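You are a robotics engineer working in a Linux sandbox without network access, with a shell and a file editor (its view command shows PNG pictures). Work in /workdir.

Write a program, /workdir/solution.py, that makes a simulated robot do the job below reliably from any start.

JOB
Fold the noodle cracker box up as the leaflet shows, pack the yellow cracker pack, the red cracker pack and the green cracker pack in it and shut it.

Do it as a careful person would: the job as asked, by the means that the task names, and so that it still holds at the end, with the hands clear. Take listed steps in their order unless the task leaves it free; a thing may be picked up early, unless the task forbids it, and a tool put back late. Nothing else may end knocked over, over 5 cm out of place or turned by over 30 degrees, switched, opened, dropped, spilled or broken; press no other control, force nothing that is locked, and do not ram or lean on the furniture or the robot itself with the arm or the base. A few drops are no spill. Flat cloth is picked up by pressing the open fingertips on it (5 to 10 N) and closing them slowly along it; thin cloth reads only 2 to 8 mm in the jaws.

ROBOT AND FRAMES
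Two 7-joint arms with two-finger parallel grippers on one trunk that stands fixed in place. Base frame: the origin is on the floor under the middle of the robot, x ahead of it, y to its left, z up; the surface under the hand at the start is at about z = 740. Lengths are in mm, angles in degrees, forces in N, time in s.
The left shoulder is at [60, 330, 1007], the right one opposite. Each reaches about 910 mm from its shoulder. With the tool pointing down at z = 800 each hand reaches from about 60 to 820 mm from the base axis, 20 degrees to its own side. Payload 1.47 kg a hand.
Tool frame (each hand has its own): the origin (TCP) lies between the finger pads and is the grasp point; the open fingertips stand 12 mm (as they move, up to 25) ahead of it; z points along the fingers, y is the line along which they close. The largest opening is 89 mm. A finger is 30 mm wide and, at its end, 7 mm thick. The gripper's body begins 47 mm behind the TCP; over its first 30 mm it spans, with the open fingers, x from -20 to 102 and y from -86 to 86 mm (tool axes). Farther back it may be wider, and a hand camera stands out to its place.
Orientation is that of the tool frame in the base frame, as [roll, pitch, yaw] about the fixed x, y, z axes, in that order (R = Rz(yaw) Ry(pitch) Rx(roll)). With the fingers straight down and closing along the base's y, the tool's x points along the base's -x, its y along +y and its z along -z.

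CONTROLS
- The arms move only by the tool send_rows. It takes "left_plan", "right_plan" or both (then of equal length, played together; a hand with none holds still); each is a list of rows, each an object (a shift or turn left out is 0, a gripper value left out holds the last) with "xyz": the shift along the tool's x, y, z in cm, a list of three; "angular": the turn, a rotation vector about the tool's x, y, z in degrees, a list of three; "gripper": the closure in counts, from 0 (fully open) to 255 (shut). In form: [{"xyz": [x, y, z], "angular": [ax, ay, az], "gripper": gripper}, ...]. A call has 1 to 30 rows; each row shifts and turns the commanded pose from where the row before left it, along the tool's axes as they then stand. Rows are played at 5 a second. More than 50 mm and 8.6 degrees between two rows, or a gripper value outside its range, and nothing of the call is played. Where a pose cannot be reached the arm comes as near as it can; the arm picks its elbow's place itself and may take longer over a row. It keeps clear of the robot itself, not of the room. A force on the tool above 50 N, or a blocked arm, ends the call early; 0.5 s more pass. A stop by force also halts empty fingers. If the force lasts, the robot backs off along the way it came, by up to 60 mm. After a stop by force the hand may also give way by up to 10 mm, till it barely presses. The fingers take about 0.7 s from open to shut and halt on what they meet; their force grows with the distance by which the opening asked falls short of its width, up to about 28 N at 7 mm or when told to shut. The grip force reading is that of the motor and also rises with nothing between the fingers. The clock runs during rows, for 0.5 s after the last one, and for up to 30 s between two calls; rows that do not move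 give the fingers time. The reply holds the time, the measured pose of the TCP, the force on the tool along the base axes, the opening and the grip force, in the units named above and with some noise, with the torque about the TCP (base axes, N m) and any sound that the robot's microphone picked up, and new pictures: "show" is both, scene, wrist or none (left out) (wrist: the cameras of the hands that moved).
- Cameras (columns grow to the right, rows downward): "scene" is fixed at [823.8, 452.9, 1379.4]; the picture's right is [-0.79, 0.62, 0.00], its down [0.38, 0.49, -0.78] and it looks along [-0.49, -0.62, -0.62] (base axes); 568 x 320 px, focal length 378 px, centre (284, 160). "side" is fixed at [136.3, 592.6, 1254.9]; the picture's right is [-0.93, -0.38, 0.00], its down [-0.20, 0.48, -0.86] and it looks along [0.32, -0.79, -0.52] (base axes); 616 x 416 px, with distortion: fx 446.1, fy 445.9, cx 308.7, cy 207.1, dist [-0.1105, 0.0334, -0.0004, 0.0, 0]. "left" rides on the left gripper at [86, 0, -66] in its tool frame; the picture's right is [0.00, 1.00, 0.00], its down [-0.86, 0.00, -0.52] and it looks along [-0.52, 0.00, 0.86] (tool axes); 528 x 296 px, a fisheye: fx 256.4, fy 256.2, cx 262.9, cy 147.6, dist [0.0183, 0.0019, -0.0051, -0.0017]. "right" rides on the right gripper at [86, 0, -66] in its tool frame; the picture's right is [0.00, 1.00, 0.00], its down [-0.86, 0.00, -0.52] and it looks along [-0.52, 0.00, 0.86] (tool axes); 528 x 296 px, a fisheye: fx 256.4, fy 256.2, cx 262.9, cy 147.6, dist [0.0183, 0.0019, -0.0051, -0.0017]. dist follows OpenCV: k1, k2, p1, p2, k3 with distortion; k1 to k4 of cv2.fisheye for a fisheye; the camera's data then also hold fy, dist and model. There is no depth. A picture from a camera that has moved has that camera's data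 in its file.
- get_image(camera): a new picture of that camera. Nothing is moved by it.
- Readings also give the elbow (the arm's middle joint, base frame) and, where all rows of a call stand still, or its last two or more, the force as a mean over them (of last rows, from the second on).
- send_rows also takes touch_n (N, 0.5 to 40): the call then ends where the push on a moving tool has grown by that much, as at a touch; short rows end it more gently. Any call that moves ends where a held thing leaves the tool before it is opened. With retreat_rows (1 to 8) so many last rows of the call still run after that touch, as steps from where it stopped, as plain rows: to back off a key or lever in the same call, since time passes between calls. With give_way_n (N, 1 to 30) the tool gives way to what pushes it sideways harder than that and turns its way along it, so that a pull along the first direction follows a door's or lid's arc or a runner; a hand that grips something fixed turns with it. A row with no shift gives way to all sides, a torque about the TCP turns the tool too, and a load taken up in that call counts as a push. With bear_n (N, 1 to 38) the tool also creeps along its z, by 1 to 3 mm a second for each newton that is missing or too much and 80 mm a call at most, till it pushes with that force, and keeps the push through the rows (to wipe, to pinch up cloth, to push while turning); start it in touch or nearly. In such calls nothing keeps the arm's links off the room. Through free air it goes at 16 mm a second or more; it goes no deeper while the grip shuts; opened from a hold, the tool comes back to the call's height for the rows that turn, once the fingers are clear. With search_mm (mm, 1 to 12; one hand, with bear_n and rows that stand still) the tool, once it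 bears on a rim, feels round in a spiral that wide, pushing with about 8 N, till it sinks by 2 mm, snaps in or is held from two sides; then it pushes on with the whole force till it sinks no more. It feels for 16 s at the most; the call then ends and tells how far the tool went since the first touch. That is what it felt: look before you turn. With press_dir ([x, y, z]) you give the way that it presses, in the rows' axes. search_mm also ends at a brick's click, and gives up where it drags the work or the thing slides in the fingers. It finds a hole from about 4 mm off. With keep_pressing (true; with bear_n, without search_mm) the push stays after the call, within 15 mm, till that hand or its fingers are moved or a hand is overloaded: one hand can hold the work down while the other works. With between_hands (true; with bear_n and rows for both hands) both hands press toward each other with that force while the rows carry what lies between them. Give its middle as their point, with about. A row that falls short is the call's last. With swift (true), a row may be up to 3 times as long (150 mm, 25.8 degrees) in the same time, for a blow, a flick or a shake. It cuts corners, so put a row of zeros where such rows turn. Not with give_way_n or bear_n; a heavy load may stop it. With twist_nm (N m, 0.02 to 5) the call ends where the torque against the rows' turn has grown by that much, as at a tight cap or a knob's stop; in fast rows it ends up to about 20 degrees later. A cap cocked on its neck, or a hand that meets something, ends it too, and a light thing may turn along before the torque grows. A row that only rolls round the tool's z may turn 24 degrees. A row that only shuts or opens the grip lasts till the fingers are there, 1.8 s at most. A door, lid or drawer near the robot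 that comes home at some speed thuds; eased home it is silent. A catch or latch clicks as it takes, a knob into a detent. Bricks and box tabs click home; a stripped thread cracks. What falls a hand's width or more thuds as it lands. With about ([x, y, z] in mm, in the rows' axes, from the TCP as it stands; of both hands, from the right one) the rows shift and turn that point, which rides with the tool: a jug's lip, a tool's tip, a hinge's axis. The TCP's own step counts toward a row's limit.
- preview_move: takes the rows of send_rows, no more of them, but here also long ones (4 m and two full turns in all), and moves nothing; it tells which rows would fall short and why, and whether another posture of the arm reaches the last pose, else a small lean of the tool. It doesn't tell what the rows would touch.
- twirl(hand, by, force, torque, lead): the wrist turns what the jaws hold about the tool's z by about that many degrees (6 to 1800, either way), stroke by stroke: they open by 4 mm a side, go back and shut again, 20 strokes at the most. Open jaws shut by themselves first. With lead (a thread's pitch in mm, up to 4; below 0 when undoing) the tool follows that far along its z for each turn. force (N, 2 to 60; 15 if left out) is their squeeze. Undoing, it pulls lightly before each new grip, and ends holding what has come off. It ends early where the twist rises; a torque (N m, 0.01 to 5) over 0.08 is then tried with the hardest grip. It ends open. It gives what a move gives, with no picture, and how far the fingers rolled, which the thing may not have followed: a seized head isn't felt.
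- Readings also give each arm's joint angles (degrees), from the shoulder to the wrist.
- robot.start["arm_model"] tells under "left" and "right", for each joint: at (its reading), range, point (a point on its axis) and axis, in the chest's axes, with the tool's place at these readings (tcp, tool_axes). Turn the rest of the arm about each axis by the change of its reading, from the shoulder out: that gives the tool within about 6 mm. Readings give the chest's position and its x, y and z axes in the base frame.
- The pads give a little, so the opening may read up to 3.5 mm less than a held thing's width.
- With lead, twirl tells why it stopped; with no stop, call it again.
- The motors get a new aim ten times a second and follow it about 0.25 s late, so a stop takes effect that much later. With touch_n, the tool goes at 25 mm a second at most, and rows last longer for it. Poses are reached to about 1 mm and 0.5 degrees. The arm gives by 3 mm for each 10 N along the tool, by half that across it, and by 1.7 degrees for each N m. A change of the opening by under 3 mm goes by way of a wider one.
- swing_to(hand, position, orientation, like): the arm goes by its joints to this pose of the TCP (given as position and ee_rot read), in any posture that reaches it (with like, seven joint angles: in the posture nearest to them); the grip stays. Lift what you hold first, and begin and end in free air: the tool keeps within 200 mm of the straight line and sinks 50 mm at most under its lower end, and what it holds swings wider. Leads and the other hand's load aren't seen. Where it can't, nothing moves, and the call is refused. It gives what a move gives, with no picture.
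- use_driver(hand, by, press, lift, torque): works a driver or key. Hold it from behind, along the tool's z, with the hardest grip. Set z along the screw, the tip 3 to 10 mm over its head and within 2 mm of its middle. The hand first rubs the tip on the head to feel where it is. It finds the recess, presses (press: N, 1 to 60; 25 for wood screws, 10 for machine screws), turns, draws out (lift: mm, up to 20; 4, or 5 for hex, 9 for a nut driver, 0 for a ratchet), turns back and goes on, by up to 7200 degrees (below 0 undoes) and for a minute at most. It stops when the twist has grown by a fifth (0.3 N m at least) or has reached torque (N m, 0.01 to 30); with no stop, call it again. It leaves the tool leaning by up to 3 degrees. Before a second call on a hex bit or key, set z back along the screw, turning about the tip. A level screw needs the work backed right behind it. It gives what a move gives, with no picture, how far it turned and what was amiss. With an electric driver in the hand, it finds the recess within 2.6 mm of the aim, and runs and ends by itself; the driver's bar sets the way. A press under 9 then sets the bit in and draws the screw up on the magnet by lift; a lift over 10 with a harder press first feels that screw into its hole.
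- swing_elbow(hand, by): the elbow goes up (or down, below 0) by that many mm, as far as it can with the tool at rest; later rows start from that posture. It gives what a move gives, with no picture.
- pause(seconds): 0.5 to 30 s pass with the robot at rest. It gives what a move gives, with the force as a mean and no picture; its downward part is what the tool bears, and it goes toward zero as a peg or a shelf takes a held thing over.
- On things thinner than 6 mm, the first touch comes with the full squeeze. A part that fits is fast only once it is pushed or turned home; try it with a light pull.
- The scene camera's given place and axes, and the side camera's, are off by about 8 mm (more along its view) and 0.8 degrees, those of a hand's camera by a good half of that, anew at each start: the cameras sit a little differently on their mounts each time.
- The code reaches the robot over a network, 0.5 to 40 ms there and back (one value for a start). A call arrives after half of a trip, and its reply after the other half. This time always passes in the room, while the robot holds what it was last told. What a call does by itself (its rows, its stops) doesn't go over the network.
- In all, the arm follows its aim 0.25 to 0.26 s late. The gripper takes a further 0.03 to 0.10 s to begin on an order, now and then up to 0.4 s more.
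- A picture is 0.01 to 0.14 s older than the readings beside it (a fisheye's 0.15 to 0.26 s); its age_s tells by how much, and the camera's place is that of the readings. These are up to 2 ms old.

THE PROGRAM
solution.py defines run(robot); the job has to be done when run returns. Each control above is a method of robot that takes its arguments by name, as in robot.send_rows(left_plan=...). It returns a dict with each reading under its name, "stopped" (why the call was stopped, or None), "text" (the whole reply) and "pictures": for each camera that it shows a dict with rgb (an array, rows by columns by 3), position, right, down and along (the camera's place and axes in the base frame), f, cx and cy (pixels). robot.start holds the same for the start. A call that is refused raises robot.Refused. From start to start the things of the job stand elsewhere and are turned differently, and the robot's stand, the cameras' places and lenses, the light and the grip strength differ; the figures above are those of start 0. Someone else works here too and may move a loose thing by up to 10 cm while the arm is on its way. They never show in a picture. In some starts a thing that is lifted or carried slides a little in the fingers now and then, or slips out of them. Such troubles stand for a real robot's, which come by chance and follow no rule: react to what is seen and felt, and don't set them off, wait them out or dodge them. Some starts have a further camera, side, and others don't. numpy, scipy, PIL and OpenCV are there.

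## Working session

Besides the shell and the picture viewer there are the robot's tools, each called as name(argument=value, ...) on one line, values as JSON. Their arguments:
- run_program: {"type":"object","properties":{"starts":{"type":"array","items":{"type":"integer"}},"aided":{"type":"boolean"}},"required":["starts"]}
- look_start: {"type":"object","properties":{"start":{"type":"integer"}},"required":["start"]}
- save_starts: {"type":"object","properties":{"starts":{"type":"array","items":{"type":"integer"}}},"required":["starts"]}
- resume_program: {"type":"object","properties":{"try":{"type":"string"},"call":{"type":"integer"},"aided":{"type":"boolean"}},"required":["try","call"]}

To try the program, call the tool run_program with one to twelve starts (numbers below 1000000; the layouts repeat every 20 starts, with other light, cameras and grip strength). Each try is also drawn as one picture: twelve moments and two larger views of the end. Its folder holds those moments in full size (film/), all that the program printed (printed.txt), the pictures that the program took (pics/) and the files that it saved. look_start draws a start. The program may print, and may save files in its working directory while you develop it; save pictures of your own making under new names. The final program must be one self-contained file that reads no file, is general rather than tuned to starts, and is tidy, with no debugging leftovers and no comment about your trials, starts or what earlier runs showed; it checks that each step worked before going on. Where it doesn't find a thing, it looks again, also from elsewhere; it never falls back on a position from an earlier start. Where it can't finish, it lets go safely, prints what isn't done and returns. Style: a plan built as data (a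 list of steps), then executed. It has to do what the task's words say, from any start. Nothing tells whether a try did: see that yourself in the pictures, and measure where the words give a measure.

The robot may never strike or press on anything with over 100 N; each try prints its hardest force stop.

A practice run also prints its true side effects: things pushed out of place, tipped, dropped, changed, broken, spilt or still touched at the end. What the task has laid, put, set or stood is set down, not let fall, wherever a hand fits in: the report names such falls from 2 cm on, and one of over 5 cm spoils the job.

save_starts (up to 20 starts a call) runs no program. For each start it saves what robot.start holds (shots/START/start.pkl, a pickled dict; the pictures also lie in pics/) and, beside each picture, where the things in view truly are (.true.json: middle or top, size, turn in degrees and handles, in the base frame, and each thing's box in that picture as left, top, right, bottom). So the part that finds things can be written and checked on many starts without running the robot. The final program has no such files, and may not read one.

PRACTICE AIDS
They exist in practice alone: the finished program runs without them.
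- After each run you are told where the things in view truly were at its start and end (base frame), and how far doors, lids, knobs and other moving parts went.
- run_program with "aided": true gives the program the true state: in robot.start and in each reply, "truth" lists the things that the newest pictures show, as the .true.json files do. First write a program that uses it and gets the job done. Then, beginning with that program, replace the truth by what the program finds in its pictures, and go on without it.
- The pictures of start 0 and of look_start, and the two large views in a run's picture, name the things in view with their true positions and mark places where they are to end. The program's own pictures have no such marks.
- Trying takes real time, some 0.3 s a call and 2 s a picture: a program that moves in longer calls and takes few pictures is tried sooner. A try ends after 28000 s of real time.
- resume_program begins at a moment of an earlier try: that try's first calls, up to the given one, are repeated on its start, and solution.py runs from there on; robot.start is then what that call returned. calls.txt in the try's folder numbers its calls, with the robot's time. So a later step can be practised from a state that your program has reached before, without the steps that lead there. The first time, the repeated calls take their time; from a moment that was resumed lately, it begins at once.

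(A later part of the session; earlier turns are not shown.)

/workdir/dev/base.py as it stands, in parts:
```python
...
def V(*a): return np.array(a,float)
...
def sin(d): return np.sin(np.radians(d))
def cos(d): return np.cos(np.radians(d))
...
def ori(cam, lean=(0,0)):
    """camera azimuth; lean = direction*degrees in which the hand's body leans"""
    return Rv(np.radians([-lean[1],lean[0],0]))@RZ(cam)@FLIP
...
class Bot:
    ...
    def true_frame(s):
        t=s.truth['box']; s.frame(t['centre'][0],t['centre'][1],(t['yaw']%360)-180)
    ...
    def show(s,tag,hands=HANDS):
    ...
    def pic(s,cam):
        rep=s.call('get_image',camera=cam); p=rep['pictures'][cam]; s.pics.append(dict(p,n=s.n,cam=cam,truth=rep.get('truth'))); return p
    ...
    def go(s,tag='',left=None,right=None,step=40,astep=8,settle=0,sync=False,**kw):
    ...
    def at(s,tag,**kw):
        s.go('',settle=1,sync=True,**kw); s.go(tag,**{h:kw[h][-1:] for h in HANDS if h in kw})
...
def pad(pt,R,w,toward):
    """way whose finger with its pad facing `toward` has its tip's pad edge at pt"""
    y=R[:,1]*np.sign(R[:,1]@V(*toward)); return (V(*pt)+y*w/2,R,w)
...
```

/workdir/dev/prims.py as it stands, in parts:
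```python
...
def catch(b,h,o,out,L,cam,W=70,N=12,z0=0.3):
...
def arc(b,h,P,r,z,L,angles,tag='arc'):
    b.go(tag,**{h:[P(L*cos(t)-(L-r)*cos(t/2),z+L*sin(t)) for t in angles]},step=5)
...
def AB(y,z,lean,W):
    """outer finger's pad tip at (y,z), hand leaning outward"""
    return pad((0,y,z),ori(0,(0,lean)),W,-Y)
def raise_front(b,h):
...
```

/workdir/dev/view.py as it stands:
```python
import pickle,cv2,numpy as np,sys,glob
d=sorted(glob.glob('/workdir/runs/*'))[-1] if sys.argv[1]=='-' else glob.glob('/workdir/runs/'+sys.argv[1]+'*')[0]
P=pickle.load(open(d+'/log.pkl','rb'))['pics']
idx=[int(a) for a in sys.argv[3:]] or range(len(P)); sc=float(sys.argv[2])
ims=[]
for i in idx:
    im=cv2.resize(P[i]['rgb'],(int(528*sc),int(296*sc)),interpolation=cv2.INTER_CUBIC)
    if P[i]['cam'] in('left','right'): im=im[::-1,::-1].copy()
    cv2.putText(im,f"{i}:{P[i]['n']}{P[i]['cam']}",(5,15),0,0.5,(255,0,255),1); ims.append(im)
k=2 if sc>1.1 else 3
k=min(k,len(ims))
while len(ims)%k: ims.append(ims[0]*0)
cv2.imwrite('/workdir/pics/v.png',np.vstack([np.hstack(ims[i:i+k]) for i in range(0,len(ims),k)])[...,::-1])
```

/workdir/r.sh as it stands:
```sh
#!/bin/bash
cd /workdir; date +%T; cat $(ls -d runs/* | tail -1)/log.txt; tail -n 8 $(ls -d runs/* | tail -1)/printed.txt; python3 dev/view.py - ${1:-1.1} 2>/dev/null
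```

```bash
cd /workdir && ls runs | tail -3; grep -n "" runs/019_start1/log.txt | cut -c1-220 | head -40
```

```text
021_start1
022_start1
023_start1
1:  4  152s low      L[  0.6 158.2   2.4] F[ 0.8 -1.4  1.3] w70 box[0. 0. 1.]-0/0 RS=67 LS=72 RFE=89 LFE=91
2:  5  154s push     L[  0.6 152.2   2.3] F[0.9 4.4 2.4] w71 box[0. 0. 1.]-0/0 RS=67 LS=72 RFE=89 LFE=91
3:  6  155s push     L[  0.7 151.7   1.8] F[-0.8  9.6  4.7] w72 box[0. 0. 1.]-0/0 RS=67 LS=72 RFE=89 LFE=91
4:  7  155s push     L[  0.7 151.3   1.8] F[ 0.2 10.7  2.6] w72 box[0. 0. 1.]-0/0 RS=67 LS=72 RFE=89 LFE=91
5:    (held-thing stop, going on)
6:  9  158s first    L[  0.6 145.3  24.6] F[-0.7 11.2  2.5] w72 box[ 0.7 -2.1  1. ]-0/0 RS=67 LS=72 RFE=89 LFE=91 FW=5 WT=9 IW=8
7: 11  160s again    L[  0.6 158.3   2.7] F[ 0.1 -0.  -0.3] w70 box[ 0.7 -2.1  1. ]-0/0 RS=67 LS=72 RFE=89 LFE=91
8: 12  162s push     L[  1.3 144.5   5. ] F[0.3 1.9 3. ] w70 box[ 0.7 -2.1  1. ]-0/0 RS=67 LS=72 RFE=89 LFE=91
9: 13  164s second   L[  0.1 132.3  35.8] F[ 0.1 -0.7  0. ] w70 box[ 0.7 -2.1  1. ]-0/0 RS=67 LS=72 RFE=89 LFE=91
10: 18  170s low      L[  0.6 158.5   2.4] F[ 2.4 -0.2  1.3] w70 box[0. 0. 1.]-0/0 RS=67 LS=72 RFE=89 LFE=91
11: 19  171s push     L[ -0.8 152.2   2. ] F[-0.3  4.8  4.7] w71 box[0. 0. 1.]-0/0 RS=67 LS=72 RFE=89 LFE=91
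12: 20  172s push     L[ -0.8 151.6   1.8] F[-0.  11.3  3.8] w72 box[0. 0. 1.]-0/0 RS=67 LS=72 RFE=89 LFE=91
13:    (held-thing stop, going on)
14: 22  174s first    L[  0.2 146.6  23.2] F[-2.1 12.3  1.8] w72 box[ 1.  -0.1  1. ]-1/0 RS=67 LS=72 RFE=89 LFE=91 FW=4 WT=9 IW=9
15: 24  177s again    L[  0.1 158.1   2.6] F[ 0.2 -0.8  0.6] w70 box[ 1.  -0.1  1. ]-1/0 RS=67 LS=72 RFE=89 LFE=91
16: 25  178s push     L[ -0.6 151.1   1.8] F[-1.3  8.   1.5] w71 box[ 1.  -0.1  1. ]-1/0 RS=67 LS=72 RFE=89 LFE=91
17: 26  181s second   L[ -0.2 141.1  34.9] F[-1.1 11.3  2.3] w72 box[ 1.  -0.1  1. ]-1/0 RS=67 LS=72 RFE=89 LFE=91 FW=6 WT=15 IW=14
18: 27  182s up       L[ -0.  107.7  36.7] F[-0.4  3.   2.6] w70 box[ 0.9 -1.1  1. ]-1/0 RS=67 LS=72 RFE=89 LFE=91 WT=15 IW=74
19: 28  185s over     L[-0.3 82.5 28.8] F[-0.7  3.2  2.4] w70 box[ 0.9 -1.1  1. ]-1/0 RS=67 LS=72 RFE=89 LFE=91 WT=20 IW=115
20: 29  186s off      L[ -0.5 136.4  76.6] F[0.1 0.4 0.3] w70 box[ 1.  -0.1  1. ]-1/0 RS=67 LS=72 RFE=89 LFE=91 FW=1 WT=8 IW=60
21: 33  191s pinch    L[  1.  141.3  20.1] F[-0.4 -0.6  0.9] w3 box[ 1.  -0.1  1. ]-0/0 RS=67 LS=72 RFE=89 LFE=91 WT=11 IW=78
22: 34  194s pull     L[  1.3 111.   65.2] F[ 1.1  2.6 -1.2] w3 box[ 1.  -0.1  3. ]-0/1 RS=67 LS=69 RFE=89 LFE=91 FW=54 WT=9 IW=47 BW=1
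23: 35  196s let go   L[  0.6 132.   47.4] F[-0.5  0.3  0. ] w70 box[0. 0. 1.]-0/0 RS=67 LS=69 RFE=89 LFE=91 FW=24 WT=8 IW=59
24: 36  198s behind   L[  1.3 110.9  19.8] F[-0.5 -0.6  0. ] w70 box[0. 0. 1.]-0/0 RS=67 LS=69 RFE=89 LFE=91 FW=24 WT=8 IW=59
25: 37  200s up       L[ 2.1 54.2 45.3] F[-0.1  3.3  2.9] w71 box[0. 0. 1.]-0/0 RS=67 LS=69 RFE=98 LFE=97 FW=88 WT=7 IW=56
26: 39  203s lean     L[ 1.  66.4 73.4] F[-0.2  3.1 -1.7] w73 box[0. 0. 2.]-0/1 RS=67 LS=69 RFE=96 LFE=94 FW=87 WT=7 IW=54 BW=1
27: 40  204s roll     L[ 0.8 73.3 62.6] F[-0.1  1.7 -0.9] w46 box[0. 0. 2.]-0/0 RS=68 LS=70 RFE=97 LFE=96 FW=89 WT=7 IW=53
28: 41  206s roll     L[ 0.7 70.3 52.8] F[-0.7 -0.5  4.8] w37 box[0. 0. 1.]-0/0 RS=72 LS=73 RFE=110 LFE=108 FW=94 WT=8 IW=64
29: 42  208s roll     L[ 1.4 67.1 56.5] F[-3.9  2.7 25.5] w27 box[0. 0. 1.]-0/0 RS=74 LS=75 RFE=115 LFE=113 FW=96 WT=12 IW=65
30:    (held-thing stop, going on)
31: 44  210s roll     L[ 2.6 63.2 57.1] F[-1.2 -4.1 39.1] w17 box[0. 0. 1.]-0/0 RS=76 LS=77 RFE=115 LFE=114 FW=95 WT=13 IW=70
32:    (held-thing stop, going on)
33: 46  213s roll     L[ 3.2 66.  56.8] F[-1.3 -3.3 38.9] w6 box[0. 0. 1.]-0/0 RS=78 LS=78 RFE=113 LFE=112 FW=94 WT=14 IW=73
34: 48  214s squeeze  L[ 3.1 69.  56. ] F[-2.  -0.9 40.6] w0 box[0. 0. 1.]-0/0 RS=79 LS=79 RFE=113 LFE=113 FW=94 WT=16 IW=73
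35: 49  216s down     L[ 3.2 68.8 55.6] F[-3.9  2.1 47.4] w0 box[0. 0. 1.]-0/0 RS=80 LS=80 RFE=114 LFE=114 FW=94 WT=19 IW=71
36: 50  217s open     L[ 0.1 79.8 78.5] F[0.  0.2 0.6] w24 box[0. 0. 1.]-0/0 RS=74 LS=73 RFE=89 LFE=91 FW=57 WT=8 IW=63
37: 53  219s end      L[ -0.2  59.7 149.2] F[0.3 0.3 0. ] w70 R[ 16.8 -57.6   5. ] F[-0.4 -2.8 24.4] w0 box[0. 0. 1.]-0/0 RS=74 LS=73 RFE=89 LFE=91 FW=54 WT=8 IW=60
```

```bash
cd /workdir && cat >> dev/prims.py <<'E'
def rollway(phi,s,lean,yo=89.0,h3=(80.0,51.5)):
    T=V(h3[0]+s*cos(phi)+1.0*sin(phi),h3[1]+s*sin(phi)-1.0*cos(phi))
    W=(yo-T[0])/cos(lean); return AB(yo,T[1]-W*sin(lean),lean,W)
def lift_inner(b,h,x=0):
    o=V(x,141,0); L=47; W=50
    for tries in range(4):
        if not any('pressing' in k for k in b.last): raise RuntimeError('hold lost')
        P,r,z=catch(b,h,o,Y,L,0,W=70)
        d=L-r; ok=True
        def way(t,d,W):
            lam=3-max(0,t-18)*0.7
            return pad(o+Y*((L-d)*cos(t))+Z*(z+L*sin(t)-max(0,d-4)*0.7*sin(t-14 if t>14 else 0)),ori(0,(0,lam)),W,-Y)
        for ts,want in (((4,8,14),14),((18,22),17),((26,30),20),((35,39),20),((44,48),18),((54,60),0)):
            b.go('arc',**{h:[way(t,d,70 if t<25 else 60) for t in ts]},step=5)
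            t=ts[-1]; c=(b.B.T@b.F[h])@V(0,cos(t),sin(t))
            if (b.B.T@b.F[h])[1]<2.5: ok=False; break
            if want: d+=np.clip((want-c)/1.6,-2,3)
        if ok: return P
        b.go('',**{h:[P(L-6,40),P(L+7,36)]}); b.true_frame()
    raise RuntimeError('lift')
E
cat > dev/e11.py <<'E'
def main(b):
    b.true_frame(); h='left'
    P=lift_inner(b,h)
    b.go('up',left=[P(12,36),P(0,35)],step=8)
    b.go('over',left=[P(1+37*cos(t),3+37*sin(t)) for t in (110,125)],step=8)
    b.go('over',left=[P(1+35*cos(140),3+35*sin(140)),P(1+32*cos(152),2+32*sin(152))],step=8,settle=8)
    b.go('off',left=[P(-5,38),P(25,40),P(30,75)],step=20)
    b.pic('left'); b.true_frame()
    raise_front(b,'left'); b.pic('left')
    b.go('lean',left=[AB(91,36,42,72)],step=8); 
    for phi,s,l in ((160,38,38),(180,40,25),(200,42,12),(220,42,3),(235,41,0),(248,39,0),(258,37,0),(265,35,0),(270,34,0)):
        b.go(f'roll{phi}',left=[rollway(phi,s,l)],step=4,astep=5)
        if b.F[h][2]>25: b.pic(h); raise RuntimeError('jam')
    b.pic(h)
    b.go('squeeze',left=[AB(83,17,0,0)],settle=3); b.pic(h)
E
cat dev/base.py dev/prims.py dev/e11.py > solution.py; sed -n 117,120p runs/022_start1/calls.txt
```

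```text
117 190.8 s send_rows
118 190.8 s get_image
119 191.8 s pause
120 193.6 s send_rows
```

resume_program(try="022_start1", call=119, aided=true)

```text
start 1: the program ran to its end; ended at 239 s after 40 calls; force stops 0; side effects: gift box is still touched; picture: runs/024_start1/film.png
truly, at the start (base frame, mm): noodle cracker box middle [388.0, -211.0, 741.0], turned -177.0 degrees; yellow cracker pack middle [407.0, 53.0, 750.0], turned 23.0 degrees; noodle cracker box inside top [388.0, -213.0, 743.0], turned -177.0 degrees; red cracker pack middle [385.0, 191.0, 750.0], turned -15.0 degrees; green cracker pack middle [566.0, 61.0, 750.0], turned -132.0 degrees; bamboo slat middle [405.0, 292.0, 756.0], turned 0.0 degrees; dowel cap middle [550.0, 330.0, 749.0], turned 90.0 degrees; bamboo slat middle [405.0, 346.0, 756.0], turned 0.0 degrees; dowel cap middle [605.0, 330.0, 749.0], turned 90.0 degrees; dowel cap middle [550.0, 385.0, 749.0], turned 90.0 degrees; bamboo slat middle [405.0, 400.0, 756.0], turned 0.0 degrees; dowel cap middle [605.0, 385.0, 749.0], turned 90.0 degrees; bamboo slat middle [405.0, 454.0, 756.0], turned 0.0 degrees; noodle cracker box front wall middle [382.0, -101.0, 741.0], turned to -0.0 degrees (shut 90.0, open 0.0); noodle cracker box left side middle [513.0, -205.0, 741.0], turned to 0.0 degrees (shut 90.0, open 0.0); noodle cracker box wall top middle [380.0, -73.0, 741.0], turned to -0.0 degrees (shut 90.0, open 0.0)
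truly, at the end (base frame, mm): noodle cracker box middle [396.0, -230.0, 741.0], turned -173.0 degrees; yellow cracker pack middle [407.0, 53.0, 750.0], turned 23.0 degrees; noodle cracker box inside top [396.0, -231.0, 743.0], turned -173.0 degrees; red cracker pack middle [385.0, 191.0, 750.0], turned -15.0 degrees; green cracker pack middle [566.0, 61.0, 750.0], turned -132.0 degrees; noodle cracker box front wall middle [383.0, -120.0, 742.0], turned to 0.2 degrees (shut 90.0, open 0.0); noodle cracker box back wall middle [409.0, -340.0, 742.0], turned to 0.3 degrees (shut 90.0, open 0.0); noodle cracker box wall top middle [379.0, -92.0, 742.0], turned to 1.6 degrees (shut 90.0, open 0.0); noodle cracker box left front ear middle [461.0, -132.0, 769.0], turned to 78.2 degrees (shut 90.0, open 0.0); noodle cracker box right front ear middle [309.0, -150.0, 769.0], turned to 77.6 degrees (shut 90.0, open 0.0); noodle cracker box inner wall middle [377.0, -67.0, 750.0], turned to 17.7 degrees (shut 90.0, open 0.0); noodle cracker box left back ear middle [520.0, -325.0, 764.0], turned to -16.8 degrees (shut 90.0, open 0.0); noodle cracker box left side middle [499.0, -218.0, 765.0], turned to 82.9 degrees (shut 90.0, open 0.0); noodle cracker box right side middle [291.0, -242.0, 765.0], turned to 81.6 degrees (shut 90.0, open 0.0); noodle cracker box right back ear middle [288.0, -348.0, 763.0], turned to -35.3 degrees (shut 90.0, open 0.0); noodle cracker box lid middle [421.0, -444.0, 742.0], turned to -0.3 degrees (shut 90.0, open 0.0)
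truly, parts that move: noodle cracker box front wall turns from 90 (shut) to 0 (open) degrees: -0 at the start, -0.2 to 2.8 on the way, 0.2 at the end; noodle cracker box left side turns from 90 (shut) to 0 (open) degrees: 0 at the start, 0 to 149.8 on the way, 82.9 at the end; noodle cracker box wall top turns from 90 (shut) to 0 (open) degrees: -0 at the start, -0 to 15.4 on the way, 1.6 at the end; noodle cracker box back wall turns from 90 (shut) to 0 (open) degrees: 0.2 at the start, 0.2 to 0.3 on the way, 0.3 at the end; noodle cracker box left back ear turns from 90 (shut) to 0 (open) degrees: 0.2 at the start, -39.9 to 0.2 on the way, -16.8 at the end; noodle cracker box left front ear turns from 90 (shut) to 0 (open) degrees: 0 at the start, -40 to 145.9 on the way, 78.2 at the end; noodle cracker box right back ear turns from 90 (shut) to 0 (open) degrees: 0 at the start, -68 to 0 on the way, -35.3 at the end; noodle cracker box right side turns from 90 (shut) to 0 (open) degrees: 73.5 at the start, 73.5 to 157.6 on the way, 81.6 at the end
```

```bash
cd /workdir && ./r.sh 1.3 | sed 's/RBE=-35 LBE=-17//'
```

```text
08:01:45
  4  196s low      L[ -0.  157.9   2.6] F[-0.2 -0.5  0.7] w70 box[0. 0. 1.]-0/0 RS=82 LS=83 RFE=78 LFE=78 
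  5  197s push     L[ -0.6 151.5   2.4] F[-0.9  2.9  2.1] w71 box[0. 0. 1.]-0/0 RS=82 LS=83 RFE=78 LFE=78 
  6  198s push     L[ -0.4 150.6   2.2] F[-1.5  9.   2.7] w72 box[0. 0. 1.]-0/0 RS=82 LS=83 RFE=78 LFE=78 
  7  199s push     L[ -0.4 150.3   2. ] F[-1.1  9.4  2.2] w72 box[0. 0. 1.]-0/0 RS=82 LS=83 RFE=78 LFE=78 
  8  200s push     L[ -0.1 150.1   1.8] F[-1.6 11.1  3.1] w73 box[-0.1 -1.   1. ]-0/0 RS=82 LS=83 RFE=78 LFE=78 
  9  201s arc      L[ -0.3 148.7  12.7] F[-1.1 10.7  0.9] w72 box[-0.1 -1.   1. ]-0/0 RS=82 LS=83 RFE=78 LFE=78 FW=3 WT=4 IW=3 
 10  202s arc      L[ -0.1 146.1  15.7] F[-1.4 14.6  2.3] w73 box[ 0.7 -2.1  1. ]-0/0 RS=82 LS=83 RFE=78 LFE=78 FW=3 WT=7 IW=6 
 11  203s arc      L[  0.3 148.2  17.7] F[-1.  15.1  3.4] w63 box[ 0.6 -3.1  1. ]-0/0 RS=82 LS=83 RFE=78 LFE=78 FW=2 WT=11 IW=11 
 12  204s arc      L[  0.6 143.4  21.9] F[-2.4 15.1  6.7] w64 box[ 0.5 -4.1  1. ]-0/0 RS=82 LS=83 RFE=78 LFE=78 WT=15 IW=20 
 13  205s arc      L[  0.7 138.9  24.3] F[-4.5 16.4 10.8] w64 box[ 0.5 -4.1  1. ]-0/0 RS=82 LS=83 RFE=78 LFE=78 WT=15 IW=30 
 14  206s arc      L[  0.4 133.2  26.2] F[-2.6 11.6 12.2] w64 box[ 0.5 -4.1  1. ]-0/0 RS=82 LS=83 RFE=78 LFE=78 WT=13 IW=45 
 15  208s up       L[ -0.7 106.3  37. ] F[0.3 0.4 0.4] w70 box[ 0.5 -4.1  1. ]-0/0 RS=82 LS=83 RFE=78 LFE=78 WT=2 IW=18 
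 16  209s over     L[-0.2 85.9 34.9] F[ 0.5 -0.8 -0.9] w70 box[ 1.5 -4.2  1. ]-0/0 RS=82 LS=83 RFE=78 LFE=78 WT=2 IW=18 
 17  212s over     L[ 0.3 79.2 18.8] F[ 0.1  0.1 -0.2] w70 box[ 1.6 -3.2  1. ]-0/0 RS=82 LS=83 RFE=78 LFE=78 WT=2 IW=18 
 18  213s off      L[ -0.5 136.6  76.7] F[-0.3 -0.7  0.8] w70 box[ 1.6 -3.2  1. ]-0/0 RS=82 LS=83 RFE=78 LFE=78 WT=2 IW=18 
 22  218s pinch    L[  0.4 141.6  19.4] F[0.1 0.  0.1] w0 box[0. 0. 1.]-0/0 RS=82 LS=83 RFE=78 LFE=78 WT=2 IW=18 
 23  220s pull     L[  0.3 108.5  67. ] F[-0.2 -0.7  0. ] w0 box[0. 0. 1.]-0/0 RS=82 LS=83 RFE=78 LFE=78 WT=2 IW=18 
 24  223s let go   L[  0.7 131.4  47.6] F[ 0.3 -0.2 -0.4] w70 box[0. 0. 1.]-0/0 RS=82 LS=83 RFE=78 LFE=78 WT=2 IW=18 
 25  224s behind   L[  0.8 111.2  19.6] F[-0.4 -0.2  0.4] w70 box[0. 0. 1.]-0/0 RS=82 LS=83 RFE=78 LFE=78 WT=2 IW=18 
 26  227s up       L[ 0.2 55.2 37.8] F[0.  0.4 0. ] w70 box[0. 0. 1.]-0/0 RS=82 LS=83 RFE=78 LFE=78 WT=2 IW=18 
 28  229s lean     L[ 0.4 64.3 60.5] F[0.3 1.  0.1] w72 box[0. 0. 1.]-0/0 RS=82 LS=83 RFE=78 LFE=78 WT=2 IW=18 
 29  230s roll160  L[ 0.4 66.9 49.5] F[-0.3 -0.9 -0.2] w56 box[0. 0. 1.]-0/0 RS=82 LS=83 RFE=78 LFE=78 WT=2 IW=18 
 30  231s roll180  L[ 0.4 63.9 42.5] F[-0.1  0.6  0.3] w54 box[0. 0. 1.]-0/0 RS=82 LS=83 RFE=78 LFE=78 WT=2 IW=18 
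 31  232s roll200  L[ 1.2 65.6 33.7] F[0.  0.1 0.2] w51 box[0. 0. 1.]-0/0 RS=82 LS=83 RFE=78 LFE=78 WT=2 IW=18 
 32  233s roll220  L[ 1.  69.7 24.9] F[-0.8  0.3  0.1] w42 box[0. 0. 1.]-0/0 RS=82 LS=83 RFE=78 LFE=78 WT=2 IW=18 
 33  234s roll235  L[ 0.9 72.7 19.9] F[ 0.1 -0.1 -0.6] w34 box[0. 0. 1.]-0/0 RS=82 LS=83 RFE=78 LFE=78 WT=2 IW=18 
 34  235s roll248  L[ 0.6 76.5 16.8] F[-0.5  0.3  0.2] w25 box[0. 0. 1.]-0/0 RS=82 LS=83 RFE=78 LFE=78 WT=2 IW=18 
 35  236s roll258  L[ 0.8 79.7 16.7] F[-0.1 -1.3  0.1] w18 box[0. 0. 1.]-0/0 RS=82 LS=83 RFE=78 LFE=78 WT=2 IW=18 
 36  236s roll265  L[ 1.  82.3 17.4] F[-1.4  0.9  0.3] w13 box[0. 0. 1.]-0/0 RS=82 LS=83 RFE=78 LFE=78 WT=2 IW=18 
 37  238s roll270  L[ 0.7 83.8 17.7] F[ 0.5 -0.6  0.3] w10 box[0. 0. 1.]-0/0 RS=82 LS=83 RFE=78 LFE=78 WT=2 IW=18 
 39  239s squeeze  L[ 0.9 83.3 17.8] F[ 0.   0.  -0.1] w0 box[0. 0. 1.]-0/0 RS=82 LS=83 RFE=78 LFE=78 WT=2 IW=18 
```

```bash
cd /workdir && python3 - <<'E'
s=open('dev/prims.py').read()
s=s[:s.index('def lift_inner')]
s+='''def lift_inner(b,h,x=0):
    o=V(x,141,0); L=47; done=False
    for tries in range(5):
        if not any('pressing' in k for k in b.last): raise RuntimeError('hold lost')
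        P,r,z=catch(b,h,o,Y,L,0,W=70)
        if done:
            arc(b,h,P,r,z,L,(4,8,14,20,28,35,42),'second')
            if (b.B.T@b.F[h])[1]>2.5: return P
        else:
            d=L-r
            for ts,want in (((4,8,14),14),((18,22),17),((26,30),19),((35,39),18),((44,48),0)):
                b.go('arc',**{h:[P((L-d)*cos(t),z+L*sin(t)-max(0,d-4)*0.7*sin(max(t-14,0))) for t in ts]},step=5)
                t=ts[-1]; c=(b.B.T@b.F[h])@V(0,cos(t),sin(t))
                if (b.B.T@b.F[h])[1]<2.5: break
                done=t>35
                if want: d+=np.clip((want-c)/1.6,-2,3)
        b.go('',**{h:[P(L-6,40),P(L+7,36)]}); b.true_frame()
    raise RuntimeError('lift')
'''
open('dev/prims.py','w').write(s)
E
cat dev/base.py dev/prims.py dev/e11.py > solution.py
```

```text
(no output)
```

resume_program(try="022_start1", call=119, aided=true)

```text
start 1: the program ran to its end; ended at 248 s after 48 calls; force stops 0; side effects: gift box is still touched; gift box roll is still touched; gift box inner is still touched; picture: runs/025_start1/film.png
truly, at the start (base frame, mm): noodle cracker box middle [388.0, -211.0, 741.0], turned -177.0 degrees; yellow cracker pack middle [407.0, 53.0, 750.0], turned 23.0 degrees; noodle cracker box inside top [388.0, -213.0, 743.0], turned -177.0 degrees; red cracker pack middle [385.0, 191.0, 750.0], turned -15.0 degrees; green cracker pack middle [566.0, 61.0, 750.0], turned -132.0 degrees; bamboo slat middle [405.0, 292.0, 756.0], turned 0.0 degrees; dowel cap middle [550.0, 330.0, 749.0], turned 90.0 degrees; bamboo slat middle [405.0, 346.0, 756.0], turned 0.0 degrees; dowel cap middle [605.0, 330.0, 749.0], turned 90.0 degrees; dowel cap middle [550.0, 385.0, 749.0], turned 90.0 degrees;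 bamboo slat middle [405.0, 400.0, 756.0], turned 0.0 degrees; dowel cap middle [605.0, 385.0, 749.0], turned 90.0 degrees; bamboo slat middle [405.0, 454.0, 756.0], turned 0.0 degrees; noodle cracker box front wall middle [382.0, -101.0, 741.0], turned to -0.0 degrees (shut 90.0, open 0.0); noodle cracker box left side middle [513.0, -205.0, 741.0], turned to 0.0 degrees (shut 90.0, open 0.0); noodle cracker box wall top middle [380.0, -73.0, 741.0], turned to -0.0 degrees (shut 90.0, open 0.0)
truly, at the end (base frame, mm): noodle cracker box middle [396.0, -230.0, 741.0], turned -173.0 degrees; yellow cracker pack middle [407.0, 53.0, 750.0], turned 23.0 degrees; noodle cracker box inside top [396.0, -231.0, 743.0], turned -173.0 degrees; red cracker pack middle [385.0, 191.0, 750.0], turned -15.0 degrees; green cracker pack middle [566.0, 61.0, 750.0], turned -132.0 degrees; noodle cracker box inner wall middle [387.0, -153.0, 796.0], turned to 97.5 degrees (shut 90.0, open 0.0); noodle cracker box wall top middle [384.0, -130.0, 791.0], turned to 5.0 degrees (shut 90.0, open 0.0); noodle cracker box front wall middle [385.0, -137.0, 765.0], turned to 74.6 degrees (shut 90.0, open 0.0); noodle cracker box back wall middle [409.0, -340.0, 742.0], turned to 0.3 degrees (shut 90.0, open 0.0); noodle cracker box right front ear middle [310.0, -154.0, 770.0], turned to 86.4 degrees (shut 90.0, open 0.0); noodle cracker box left front ear middle [462.0, -136.0, 770.0], turned to 86.1 degrees (shut 90.0, open 0.0); noodle cracker box left back ear middle [521.0, -325.0, 764.0], turned to -16.8 degrees (shut 90.0, open 0.0); noodle cracker box left side middle [501.0, -217.0, 765.0], turned to 80.3 degrees (shut 90.0, open 0.0); noodle cracker box right side middle [291.0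, -242.0, 765.0], turned to 81.6 degrees (shut 90.0, open 0.0); noodle cracker box right back ear middle [289.0, -348.0, 763.0], turned to -35.2 degrees (shut 90.0, open 0.0); noodle cracker box lid middle [421.0, -444.0, 742.0], turned to -0.3 degrees (shut 90.0, open 0.0)
truly, parts that move: noodle cracker box front wall turns from 90 (shut) to 0 (open) degrees: -0 at the start, -0.1 to 87.1 on the way, 74.6 at the end; noodle cracker box left side turns from 90 (shut) to 0 (open) degrees: 0 at the start, 0 to 82.9 on the way, 80.3 at the end; noodle cracker box wall top turns from 90 (shut) to 0 (open) degrees: -0 at the start, -0 to 15.3 on the way, 5 at the end; noodle cracker box back wall turns from 90 (shut) to 0 (open) degrees: 0.3 at the start, 0.2 to 0.8 on the way, 0.3 at the end; noodle cracker box left back ear turns from 90 (shut) to 0 (open) degrees: -16.8 at the start, -16.8 to -16.8 on the way, -16.8 at the end; noodle cracker box right side turns from 90 (shut) to 0 (open) degrees: 81.5 at the start, 81.5 to 82.8 on the way, 81.6 at the end; noodle cracker box inner wall turns from 90 (shut) to 0 (open) degrees: 0 at the start, 0 to 137.9 on the way, 97.5 at the end; noodle cracker box right back ear turns from 90 (shut) to 0 (open) degrees: -35.3 at the start, -35.3 to -35.2 on the way, -35.2 at the end
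```

```bash
cd /workdir && ./r.sh 1.3 | sed 's/RBE=-35 LBE=-17//'
```

```text
08:05:46
  4  196s low      L[  0.4 158.4   2.4] F[-0.4 -0.6 -0.1] w70 box[0. 0. 1.]-0/0 RS=82 LS=83 RFE=78 LFE=78 
  5  197s push     L[ -0.3 151.6   2.6] F[-0.   2.2  0.6] w71 box[0. 0. 1.]-0/0 RS=82 LS=83 RFE=78 LFE=78 
  6  198s push     L[  0.1 150.7   2.2] F[-0.9  9.2  3.5] w72 box[0. 0. 1.]-0/0 RS=82 LS=83 RFE=78 LFE=78 
  7  199s push     L[  0.5 150.2   2. ] F[-1.3 10.9  2. ] w72 box[-0.1 -1.   1. ]-0/0 RS=82 LS=83 RFE=78 LFE=78 
  8  200s arc      L[  0.4 148.7  13.5] F[0.9 9.7 0.8] w72 box[-0.1 -1.   1. ]-0/0 RS=82 LS=83 RFE=78 LFE=78 FW=3 WT=4 IW=4 
  9  201s arc      L[  0.4 146.4  18.6] F[-0.6 10.8  1.4] w73 box[ 0.7 -2.1  1. ]-0/0 RS=82 LS=83 RFE=78 LFE=78 FW=3 WT=7 IW=7 
 10  202s arc      L[  1.  142.2  23.3] F[-1.1 14.9  3. ] w74 box[ 0.6 -3.1  1. ]-0/0 RS=82 LS=83 RFE=78 LFE=78 FW=1 WT=12 IW=11 
 11  203s arc      L[  1.  138.4  28.8] F[-0.8 15.8  5.9] w74 box[ 0.6 -3.1  1. ]-0/0 RS=82 LS=83 RFE=78 LFE=78 WT=15 IW=18 
 12  204s arc      L[  1.  133.3  34.7] F[-1.8 14.6  7.6] w74 box[ 0.5 -4.1  1. ]-0/0 RS=82 LS=83 RFE=78 LFE=78 WT=15 IW=28 
 17  209s low      L[ -0.4 157.9   2.6] F[ 0.4 -0.2  0. ] w70 box[0.1 1.  1. ]-0/0 RS=82 LS=83 RFE=78 LFE=78 WT=1 IW=8 
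 18  210s push     L[ -0.8 151.4   2.4] F[0.1 2.8 1.1] w71 box[0.1 1.  1. ]-0/0 RS=82 LS=83 RFE=78 LFE=78 WT=1 IW=8 
 19  211s push     L[ -1.  150.6   2.2] F[-0.7  8.4  1.6] w72 box[0.1 1.  1. ]-0/0 RS=82 LS=83 RFE=78 LFE=78 WT=1 IW=8 
 20  212s push     L[ -1.  150.2   2.1] F[-3.3 11.5  1.9] w73 box[0.1 1.  1. ]-0/0 RS=82 LS=83 RFE=78 LFE=78 WT=1 IW=8 
 21  214s second   L[ -0.8 137.2  35. ] F[-1.7  8.2  2.7] w72 box[1.1 0.9 1. ]-0/0 RS=82 LS=83 RFE=78 LFE=78 FW=5 WT=15 IW=26 
 22  216s up       L[  0.2 108.6  37.5] F[0.5 4.4 2.8] w72 box[1.1 0.9 1. ]-0/0 RS=82 LS=83 RFE=78 LFE=78 FW=4 WT=14 IW=68 
 23  217s over     L[-0.1 88.3 35.7] F[-0.5  4.1  0.9] w72 box[1.1 0.9 1. ]-0/0 RS=82 LS=83 RFE=78 LFE=78 FW=7 WT=14 IW=105 
 24  220s over     L[ 0.  80.6 20.2] F[-0.4  3.1  2.8] w71 box[1.1 0.9 1. ]-0/0 RS=82 LS=83 RFE=78 LFE=78 WT=12 IW=138 
 25  222s off      L[ -0.6 136.7  77. ] F[-0.7  0.5  0.2] w70 box[1.1 0.9 1. ]-0/0 RS=82 LS=83 RFE=78 LFE=78 FW=1 WT=4 IW=74 
 29  226s pinch    L[ -0.7 141.6  19.6] F[ 0.  -1.1  0.4] w3 box[0. 0. 1.]-0/0 RS=82 LS=83 RFE=78 LFE=78 FW=1 WT=5 IW=84 
 30  229s pull     L[ -0.5 111.2  64.3] F[-1.2  3.8 -1.5] w3 box[0. 0. 2.]-0/1 RS=83 LS=82 RFE=83 LFE=82 FW=55 WT=4 IW=51  BW=1
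 31  231s let go   L[  0.  131.4  46.8] F[ 0.1  0.1 -0. ] w70 box[0. 0. 1.]-0/0 RS=83 LS=82 RFE=78 LFE=78 FW=24 WT=3 IW=65 
 32  233s behind   L[ -0.6 111.8  19.2] F[1.  0.2 0.2] w70 box[0. 0. 1.]-0/0 RS=83 LS=82 RFE=78 LFE=78 FW=24 WT=3 IW=65 
 33  235s up       L[ 0.5 57.7 38.6] F[0.2 3.9 0.4] w70 box[0. 0. 1.]-0/0 RS=82 LS=80 RFE=88 LFE=88 FW=84 WT=3 IW=65 
 35  238s lean     L[-0.3 66.  60.4] F[-0.2  3.3 -1.2] w73 box[0. 0. 1.]-0/0 RS=82 LS=80 RFE=88 LFE=88 FW=81 WT=3 IW=65 
 36  239s roll160  L[-0.3 68.3 50.1] F[-1.   3.4  0.8] w57 box[0. 0. 1.]-0/0 RS=82 LS=80 RFE=88 LFE=88 FW=84 WT=4 IW=75 
 37  240s roll180  L[ 0.  66.1 41.6] F[ 1.   3.3 -0.2] w54 box[0. 0. 1.]-0/0 RS=82 LS=80 RFE=89 LFE=88 FW=85 WT=4 IW=86 
    (held-thing stop, going on)
 39  242s roll200  L[ 0.1 64.8 34.6] F[-1.4  5.2  2.8] w51 box[0. 0. 1.]-0/0 RS=82 LS=80 RFE=89 LFE=89 FW=87 WT=3 IW=74 
 40  243s roll220  L[ 0.  67.  30.4] F[-1.1  7.6  9.7] w47 box[0. 0. 1.]-0/0 RS=82 LS=80 RFE=89 LFE=89 FW=86 WT=1 IW=87 
 41  244s roll235  L[ 0.1 67.2 29.3] F[-1.3  3.6 13.6] w47 box[0. 0. 1.]-0/0 RS=82 LS=80 RFE=89 LFE=89 FW=87 IW=89 
 42  245s roll248  L[ 0.1 71.  29.2] F[-1.8  3.5 14.2] w47 box[0. 0. 1.]-0/0 RS=82 LS=80 RFE=88 LFE=88 FW=83 WT=2 IW=92 
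 43  246s roll258  L[ 0.1 74.3 28.4] F[-1.5  4.5 14.7] w47 box[0. 0. 1.]-0/0 RS=82 LS=80 RFE=87 LFE=87 FW=79 WT=4 IW=93 
 44  246s roll265  L[ 0.1 77.8 27.5] F[-1.4  4.4 12.8] w47 box[0. 0. 1.]-0/0 RS=82 LS=80 RFE=87 LFE=86 FW=75 WT=5 IW=97 
 45  247s roll270  L[ 0.2 79.3 27.1] F[-0.1  3.3 10.4] w47 box[0. 0. 1.]-0/0 RS=82 LS=80 RFE=86 LFE=86 FW=74 WT=5 IW=98 
 47  248s squeeze  L[ 0.1 78.5 27.3] F[-1.7  5.2 14.1] w47 box[0. 0. 1.]-0/0 RS=82 LS=80 RFE=86 LFE=86 FW=75 WT=5 IW=98 
```

```bash
cd /workdir && cat > dev/e12.py <<'E'
def main(b):
    b.true_frame(); h='left'; b.show('start')
    b.go('lean',left=[AB(90,37,38,72)],step=8); 
    for phi,s,l,h3 in ((165,30,38,(88,56.5)),(180,32,28,(88,56.5)),(200,33,16,(87,56.5)),(220,35,6,(85,56)),(235,36,0,(83,55)),(248,36,0,(81.5,54)),(258,36,0,(80.5,53)),(265,35,0,(80,52)),(270,35,0,(80,51))):
        b.go(f'roll{phi}',left=[rollway(phi,s,l,h3=h3)],step=4,astep=5)
        if b.F[h][2]>25: b.pic(h); raise RuntimeError('jam')
    b.pic(h)
    b.go('squeeze',left=[AB(83,16,0,0)],settle=3); b.pic(h)
    b.go('down',left=[AB(83,11,0,0)],step=2,settle=3); b.pic(h)
E
cat dev/base.py dev/prims.py dev/e12.py > solution.py; sed -n 150,154p runs/025_start1/calls.txt
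```

```text
150 231.3 s send_rows
151 232.8 s send_rows
152 235.3 s send_rows
153 235.3 s get_image
154 237.6 s send_rows
```

resume_program(try="025_start1", call=152, aided=true)

```text
start 1: the program ran to its end; ended at 247 s after 10 calls; force stops 0; side effects: gift box is still touched; gift box front is still touched; gift box inner is still touched; picture: runs/026_start1/film.png
truly, at the start (base frame, mm): noodle cracker box middle [388.0, -211.0, 741.0], turned -177.0 degrees; yellow cracker pack middle [407.0, 53.0, 750.0], turned 23.0 degrees; noodle cracker box inside top [388.0, -213.0, 743.0], turned -177.0 degrees; red cracker pack middle [385.0, 191.0, 750.0], turned -15.0 degrees; green cracker pack middle [566.0, 61.0, 750.0], turned -132.0 degrees; bamboo slat middle [405.0, 292.0, 756.0], turned 0.0 degrees; dowel cap middle [550.0, 330.0, 749.0], turned 90.0 degrees; bamboo slat middle [405.0, 346.0, 756.0], turned 0.0 degrees; dowel cap middle [605.0, 330.0, 749.0], turned 90.0 degrees; dowel cap middle [550.0, 385.0, 749.0], turned 90.0 degrees; bamboo slat middle [405.0, 400.0, 756.0], turned 0.0 degrees; dowel cap middle [605.0, 385.0, 749.0], turned 90.0 degrees; bamboo slat middle [405.0, 454.0, 756.0], turned 0.0 degrees; noodle cracker box front wall middle [382.0, -101.0, 741.0], turned to -0.0 degrees (shut 90.0, open 0.0); noodle cracker box left side middle [513.0, -205.0, 741.0], turned to 0.0 degrees (shut 90.0, open 0.0); noodle cracker box wall top middle [380.0, -73.0, 741.0], turned to -0.0 degrees (shut 90.0, open 0.0)
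truly, at the end (base frame, mm): noodle cracker box middle [396.0, -230.0, 741.0], turned -173.0 degrees; yellow cracker pack middle [407.0, 53.0, 750.0], turned 23.0 degrees; noodle cracker box inside top [396.0, -231.0, 743.0], turned -173.0 degrees; red cracker pack middle [385.0, 191.0, 750.0], turned -15.0 degrees; green cracker pack middle [566.0, 61.0, 750.0], turned -132.0 degrees; noodle cracker box wall top middle [386.0, -145.0, 793.0], turned to 12.9 degrees (shut 90.0, open 0.0); noodle cracker box inner wall middle [388.0, -163.0, 780.0], turned to 118.6 degrees (shut 90.0, open 0.0); noodle cracker box front wall middle [386.0, -144.0, 766.0], turned to 90.5 degrees (shut 90.0, open 0.0); noodle cracker box back wall middle [409.0, -340.0, 742.0], turned to 0.3 degrees (shut 90.0, open 0.0); noodle cracker box left front ear middle [460.0, -138.0, 768.0], turned to 90.5 degrees (shut 90.0, open 0.0); noodle cracker box right front ear middle [312.0, -156.0, 768.0], turned to 90.5 degrees (shut 90.0, open 0.0); noodle cracker box left back ear middle [520.0, -325.0, 764.0], turned to -16.8 degrees (shut 90.0, open 0.0); noodle cracker box left side middle [499.0, -217.0, 765.0], turned to 83.9 degrees (shut 90.0, open 0.0); noodle cracker box right side middle [292.0, -242.0, 765.0], turned to 84.0 degrees (shut 90.0, open 0.0); noodle cracker box right back ear middle [290.0, -348.0, 764.0], turned to -35.2 degrees (shut 90.0, open 0.0); noodle cracker box lid middle [421.0, -444.0, 742.0], turned to -0.3 degrees (shut 90.0, open 0.0)
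truly, parts that move: noodle cracker box front wall turns from 90 (shut) to 0 (open) degrees: -0 at the start, -0.1 to 90.6 on the way, 90.5 at the end; noodle cracker box left side turns from 90 (shut) to 0 (open) degrees: 0 at the start, 0 to 83.9 on the way, 83.9 at the end; noodle cracker box wall top turns from 90 (shut) to 0 (open) degrees: -0 at the start, -0 to 15.3 on the way, 12.9 at the end; noodle cracker box back wall turns from 90 (shut) to 0 (open) degrees: 0.3 at the start, 0.2 to 0.9 on the way, 0.3 at the end; noodle cracker box left back ear turns from 90 (shut) to 0 (open) degrees: -16.8 at the start, -16.8 to -16.8 on the way, -16.8 at the end; noodle cracker box right side turns from 90 (shut) to 0 (open) degrees: 81.5 at the start, 81.5 to 84 on the way, 84 at the end; noodle cracker box inner wall turns from 90 (shut) to 0 (open) degrees: 0 at the start, 0 to 137.9 on the way, 118.6 at the end; noodle cracker box right back ear turns from 90 (shut) to 0 (open) degrees: -35.3 at the start, -35.3 to -35.2 on the way, -35.2 at the end
```

```bash
cd /workdir && ./r.sh 1.3 | sed 's/RBE=-35 LBE=-17//'
```

```text
08:08:25
  0  235s start    L[ 0.6 57.7 38.6] F[-0.6  3.   2. ] w70 R[ 15.3 -57.6   5.2] F[ 0.1 -2.8 25. ] w0 box[0. 0. 1.]-0/0 RS=82 LS=80 RFE=88 LFE=88 FW=84 WT=3 IW=65 
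  1  237s lean     L[-0.5 62.4 59. ] F[ 0.3  3.5 -1.6] w73 box[0. 0. 1.]-0/0 RS=82 LS=80 RFE=88 LFE=88 FW=85 WT=3 IW=65 
    (held-thing stop, going on)
  3  240s roll165  L[ 0.2 74.2 54.2] F[ 0.3  2.  -1.7] w39 box[0. 0. 1.]-0/0 RS=83 LS=80 RFE=89 LFE=89 FW=88 WT=3 IW=74 
  4  241s roll180  L[ 0.3 72.1 49.8] F[-0.3  1.5  0. ] w39 box[0. 0. 1.]-0/0 RS=83 LS=80 RFE=89 LFE=89 FW=88 WT=5 IW=84 
  5  242s roll200  L[ 0.3 70.9 44.2] F[0.1 2.9 2. ] w35 box[0. 0. 1.]-0/0 RS=83 LS=80 RFE=91 LFE=91 FW=91 WT=6 IW=97 
  6  243s roll220  L[ 0.5 71.3 41.2] F[-1.9  9.2 14.5] w33 box[0. 0. 1.]-0/0 RS=83 LS=81 RFE=91 LFE=91 FW=91 WT=9 IW=104 
  7  244s roll235  L[ 0.6 72.2 39.4] F[-4.1 10.7 20.1] w32 box[0. 0. 1.]-0/0 RS=83 LS=82 RFE=91 LFE=91 FW=91 WT=12 IW=108 
  8  246s roll248  L[ 0.5 74.1 37.8] F[-4.5 10.6 23.9] w28 box[0. 0. 1.]-0/0 RS=83 LS=83 RFE=91 LFE=90 FW=91 WT=11 IW=116 
  9  247s roll258  L[ 0.7 75.  35.9] F[-3.9  8.9 25.1] w26 box[0. 0. 1.]-0/0 RS=84 LS=84 RFE=90 LFE=90 FW=90 WT=13 IW=119 
FAILED jam
```

```bash
cd /workdir && cat > dev/e13.py <<'E'
def main(b):
    b.true_frame(); h='left'; b.show('start')
    for sg in (1,-1):
        o=V(sg*101.5,40,0); out=sg*X; R=ori(90,3*out[:2]); P=lambda x,z:pad(o+out*x+Z*z,R,60,-out)
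        b.at('',left=[P(22,90)])
        b.go('push',left=[P(22,34),P(4,34),P(-2,34)],step=12,settle=2)
        b.go('off',left=[P(15,34),P(15,90)],step=20)
    b.go('',left=[((0,150,100),ori(0),60)]); b.pic(h); b.show('sides')
    raise_front(b,'left'); b.pic('left')
    b.go('lean',left=[AB(90,37,38,72)],step=8); 
    for phi,s,l,h3 in ((165,30,38,(88,56.5)),(180,32,28,(88,56.5)),(200,33,16,(87,56.5)),(220,35,6,(85,56)),(235,36,0,(83,55)),(248,36,0,(81.5,54)),(258,36,0,(80.5,53)),(265,35,0,(80,52)),(270,35,0,(80,51))):
        b.go(f'roll{phi}',left=[rollway(phi,s,l,h3=h3)],step=4,astep=5)
        if b.F[h][2]>28: b.pic(h); raise RuntimeError('jam')
    b.pic(h)
    b.go('squeeze',left=[AB(83,16,0,0)],settle=3); b.pic(h)
    b.go('down',left=[AB(83,11,0,0)],step=2,settle=3); b.pic(h)
E
cat dev/base.py dev/prims.py dev/e13.py > solution.py; sed -n 143,146p runs/025_start1/calls.txt
```

```text
143 219.9 s send_rows
144 221.7 s send_rows
145 221.7 s get_image
146 223.2 s send_rows
```

resume_program(try="025_start1", call=144, aided=true)

```text
start 1: the program ran to its end; ended at 270 s after 33 calls; force stops 0; side effects: gift box is still touched; gift box front is still touched; gift box inner is still touched; picture: runs/027_start1/film.png
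truly, at the start (base frame, mm): noodle cracker box middle [388.0, -211.0, 741.0], turned -177.0 degrees; yellow cracker pack middle [407.0, 53.0, 750.0], turned 23.0 degrees; noodle cracker box inside top [388.0, -213.0, 743.0], turned -177.0 degrees; red cracker pack middle [385.0, 191.0, 750.0], turned -15.0 degrees; green cracker pack middle [566.0, 61.0, 750.0], turned -132.0 degrees; bamboo slat middle [405.0, 292.0, 756.0], turned 0.0 degrees; dowel cap middle [550.0, 330.0, 749.0], turned 90.0 degrees; bamboo slat middle [405.0, 346.0, 756.0], turned 0.0 degrees; dowel cap middle [605.0, 330.0, 749.0], turned 90.0 degrees; dowel cap middle [550.0, 385.0, 749.0], turned 90.0 degrees; bamboo slat middle [405.0, 400.0, 756.0], turned 0.0 degrees; dowel cap middle [605.0, 385.0, 749.0], turned 90.0 degrees; bamboo slat middle [405.0, 454.0, 756.0], turned 0.0 degrees; noodle cracker box front wall middle [382.0, -101.0, 741.0], turned to -0.0 degrees (shut 90.0, open 0.0); noodle cracker box left side middle [513.0, -205.0, 741.0], turned to 0.0 degrees (shut 90.0, open 0.0); noodle cracker box wall top middle [380.0, -73.0, 741.0], turned to -0.0 degrees (shut 90.0, open 0.0)
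truly, at the end (base frame, mm): noodle cracker box middle [395.0, -225.0, 741.0], turned -173.0 degrees; yellow cracker pack middle [407.0, 53.0, 750.0], turned 23.0 degrees; noodle cracker box inside top [395.0, -227.0, 743.0], turned -173.0 degrees; red cracker pack middle [385.0, 191.0, 750.0], turned -15.0 degrees; green cracker pack middle [566.0, 61.0, 750.0], turned -132.0 degrees; noodle cracker box inner wall middle [385.0, -149.0, 772.0], turned to 131.1 degrees (shut 90.0, open 0.0); noodle cracker box wall top middle [385.0, -142.0, 792.0], turned to 34.6 degrees (shut 90.0, open 0.0); noodle cracker box front wall middle [384.0, -140.0, 766.0], turned to 90.6 degrees (shut 90.0, open 0.0); noodle cracker box back wall middle [408.0, -335.0, 741.0], turned to 0.2 degrees (shut 90.0, open 0.0); noodle cracker box left front ear middle [456.0, -134.0, 765.0], turned to 90.1 degrees (shut 90.0, open 0.0); noodle cracker box right front ear middle [313.0, -151.0, 765.0], turned to 90.1 degrees (shut 90.0, open 0.0); noodle cracker box left back ear middle [516.0, -321.0, 765.0], turned to -16.7 degrees (shut 90.0, open 0.0); noodle cracker box left side middle [495.0, -213.0, 766.0], turned to 90.3 degrees (shut 90.0, open 0.0); noodle cracker box right side middle [294.0, -237.0, 766.0], turned to 90.3 degrees (shut 90.0, open 0.0); noodle cracker box right back ear middle [291.0, -344.0, 765.0], turned to -35.2 degrees (shut 90.0, open 0.0); noodle cracker box lid middle [420.0, -440.0, 742.0], turned to -0.2 degrees (shut 90.0, open 0.0)
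truly, parts that move: noodle cracker box front wall turns from 90 (shut) to 0 (open) degrees: -0 at the start, -0.1 to 90.6 on the way, 90.6 at the end; noodle cracker box left side turns from 90 (shut) to 0 (open) degrees: 0 at the start, 0 to 91.9 on the way, 90.3 at the end; noodle cracker box wall top turns from 90 (shut) to 0 (open) degrees: -0 at the start, -3.6 to 34.6 on the way, 34.6 at the end; noodle cracker box back wall turns from 90 (shut) to 0 (open) degrees: 0.3 at the start, 0.2 to 1.2 on the way, 0.2 at the end; noodle cracker box left back ear turns from 90 (shut) to 0 (open) degrees: -16.8 at the start, -16.8 to -16.7 on the way, -16.7 at the end; noodle cracker box right side turns from 90 (shut) to 0 (open) degrees: 81.5 at the start, 81.5 to 92 on the way, 90.3 at the end; noodle cracker box inner wall turns from 90 (shut) to 0 (open) degrees: 0 at the start, 0 to 137.9 on the way, 131.1 at the end; noodle cracker box right back ear turns from 90 (shut) to 0 (open) degrees: -35.3 at the start, -35.3 to -35.2 on the way, -35.2 at the end
```

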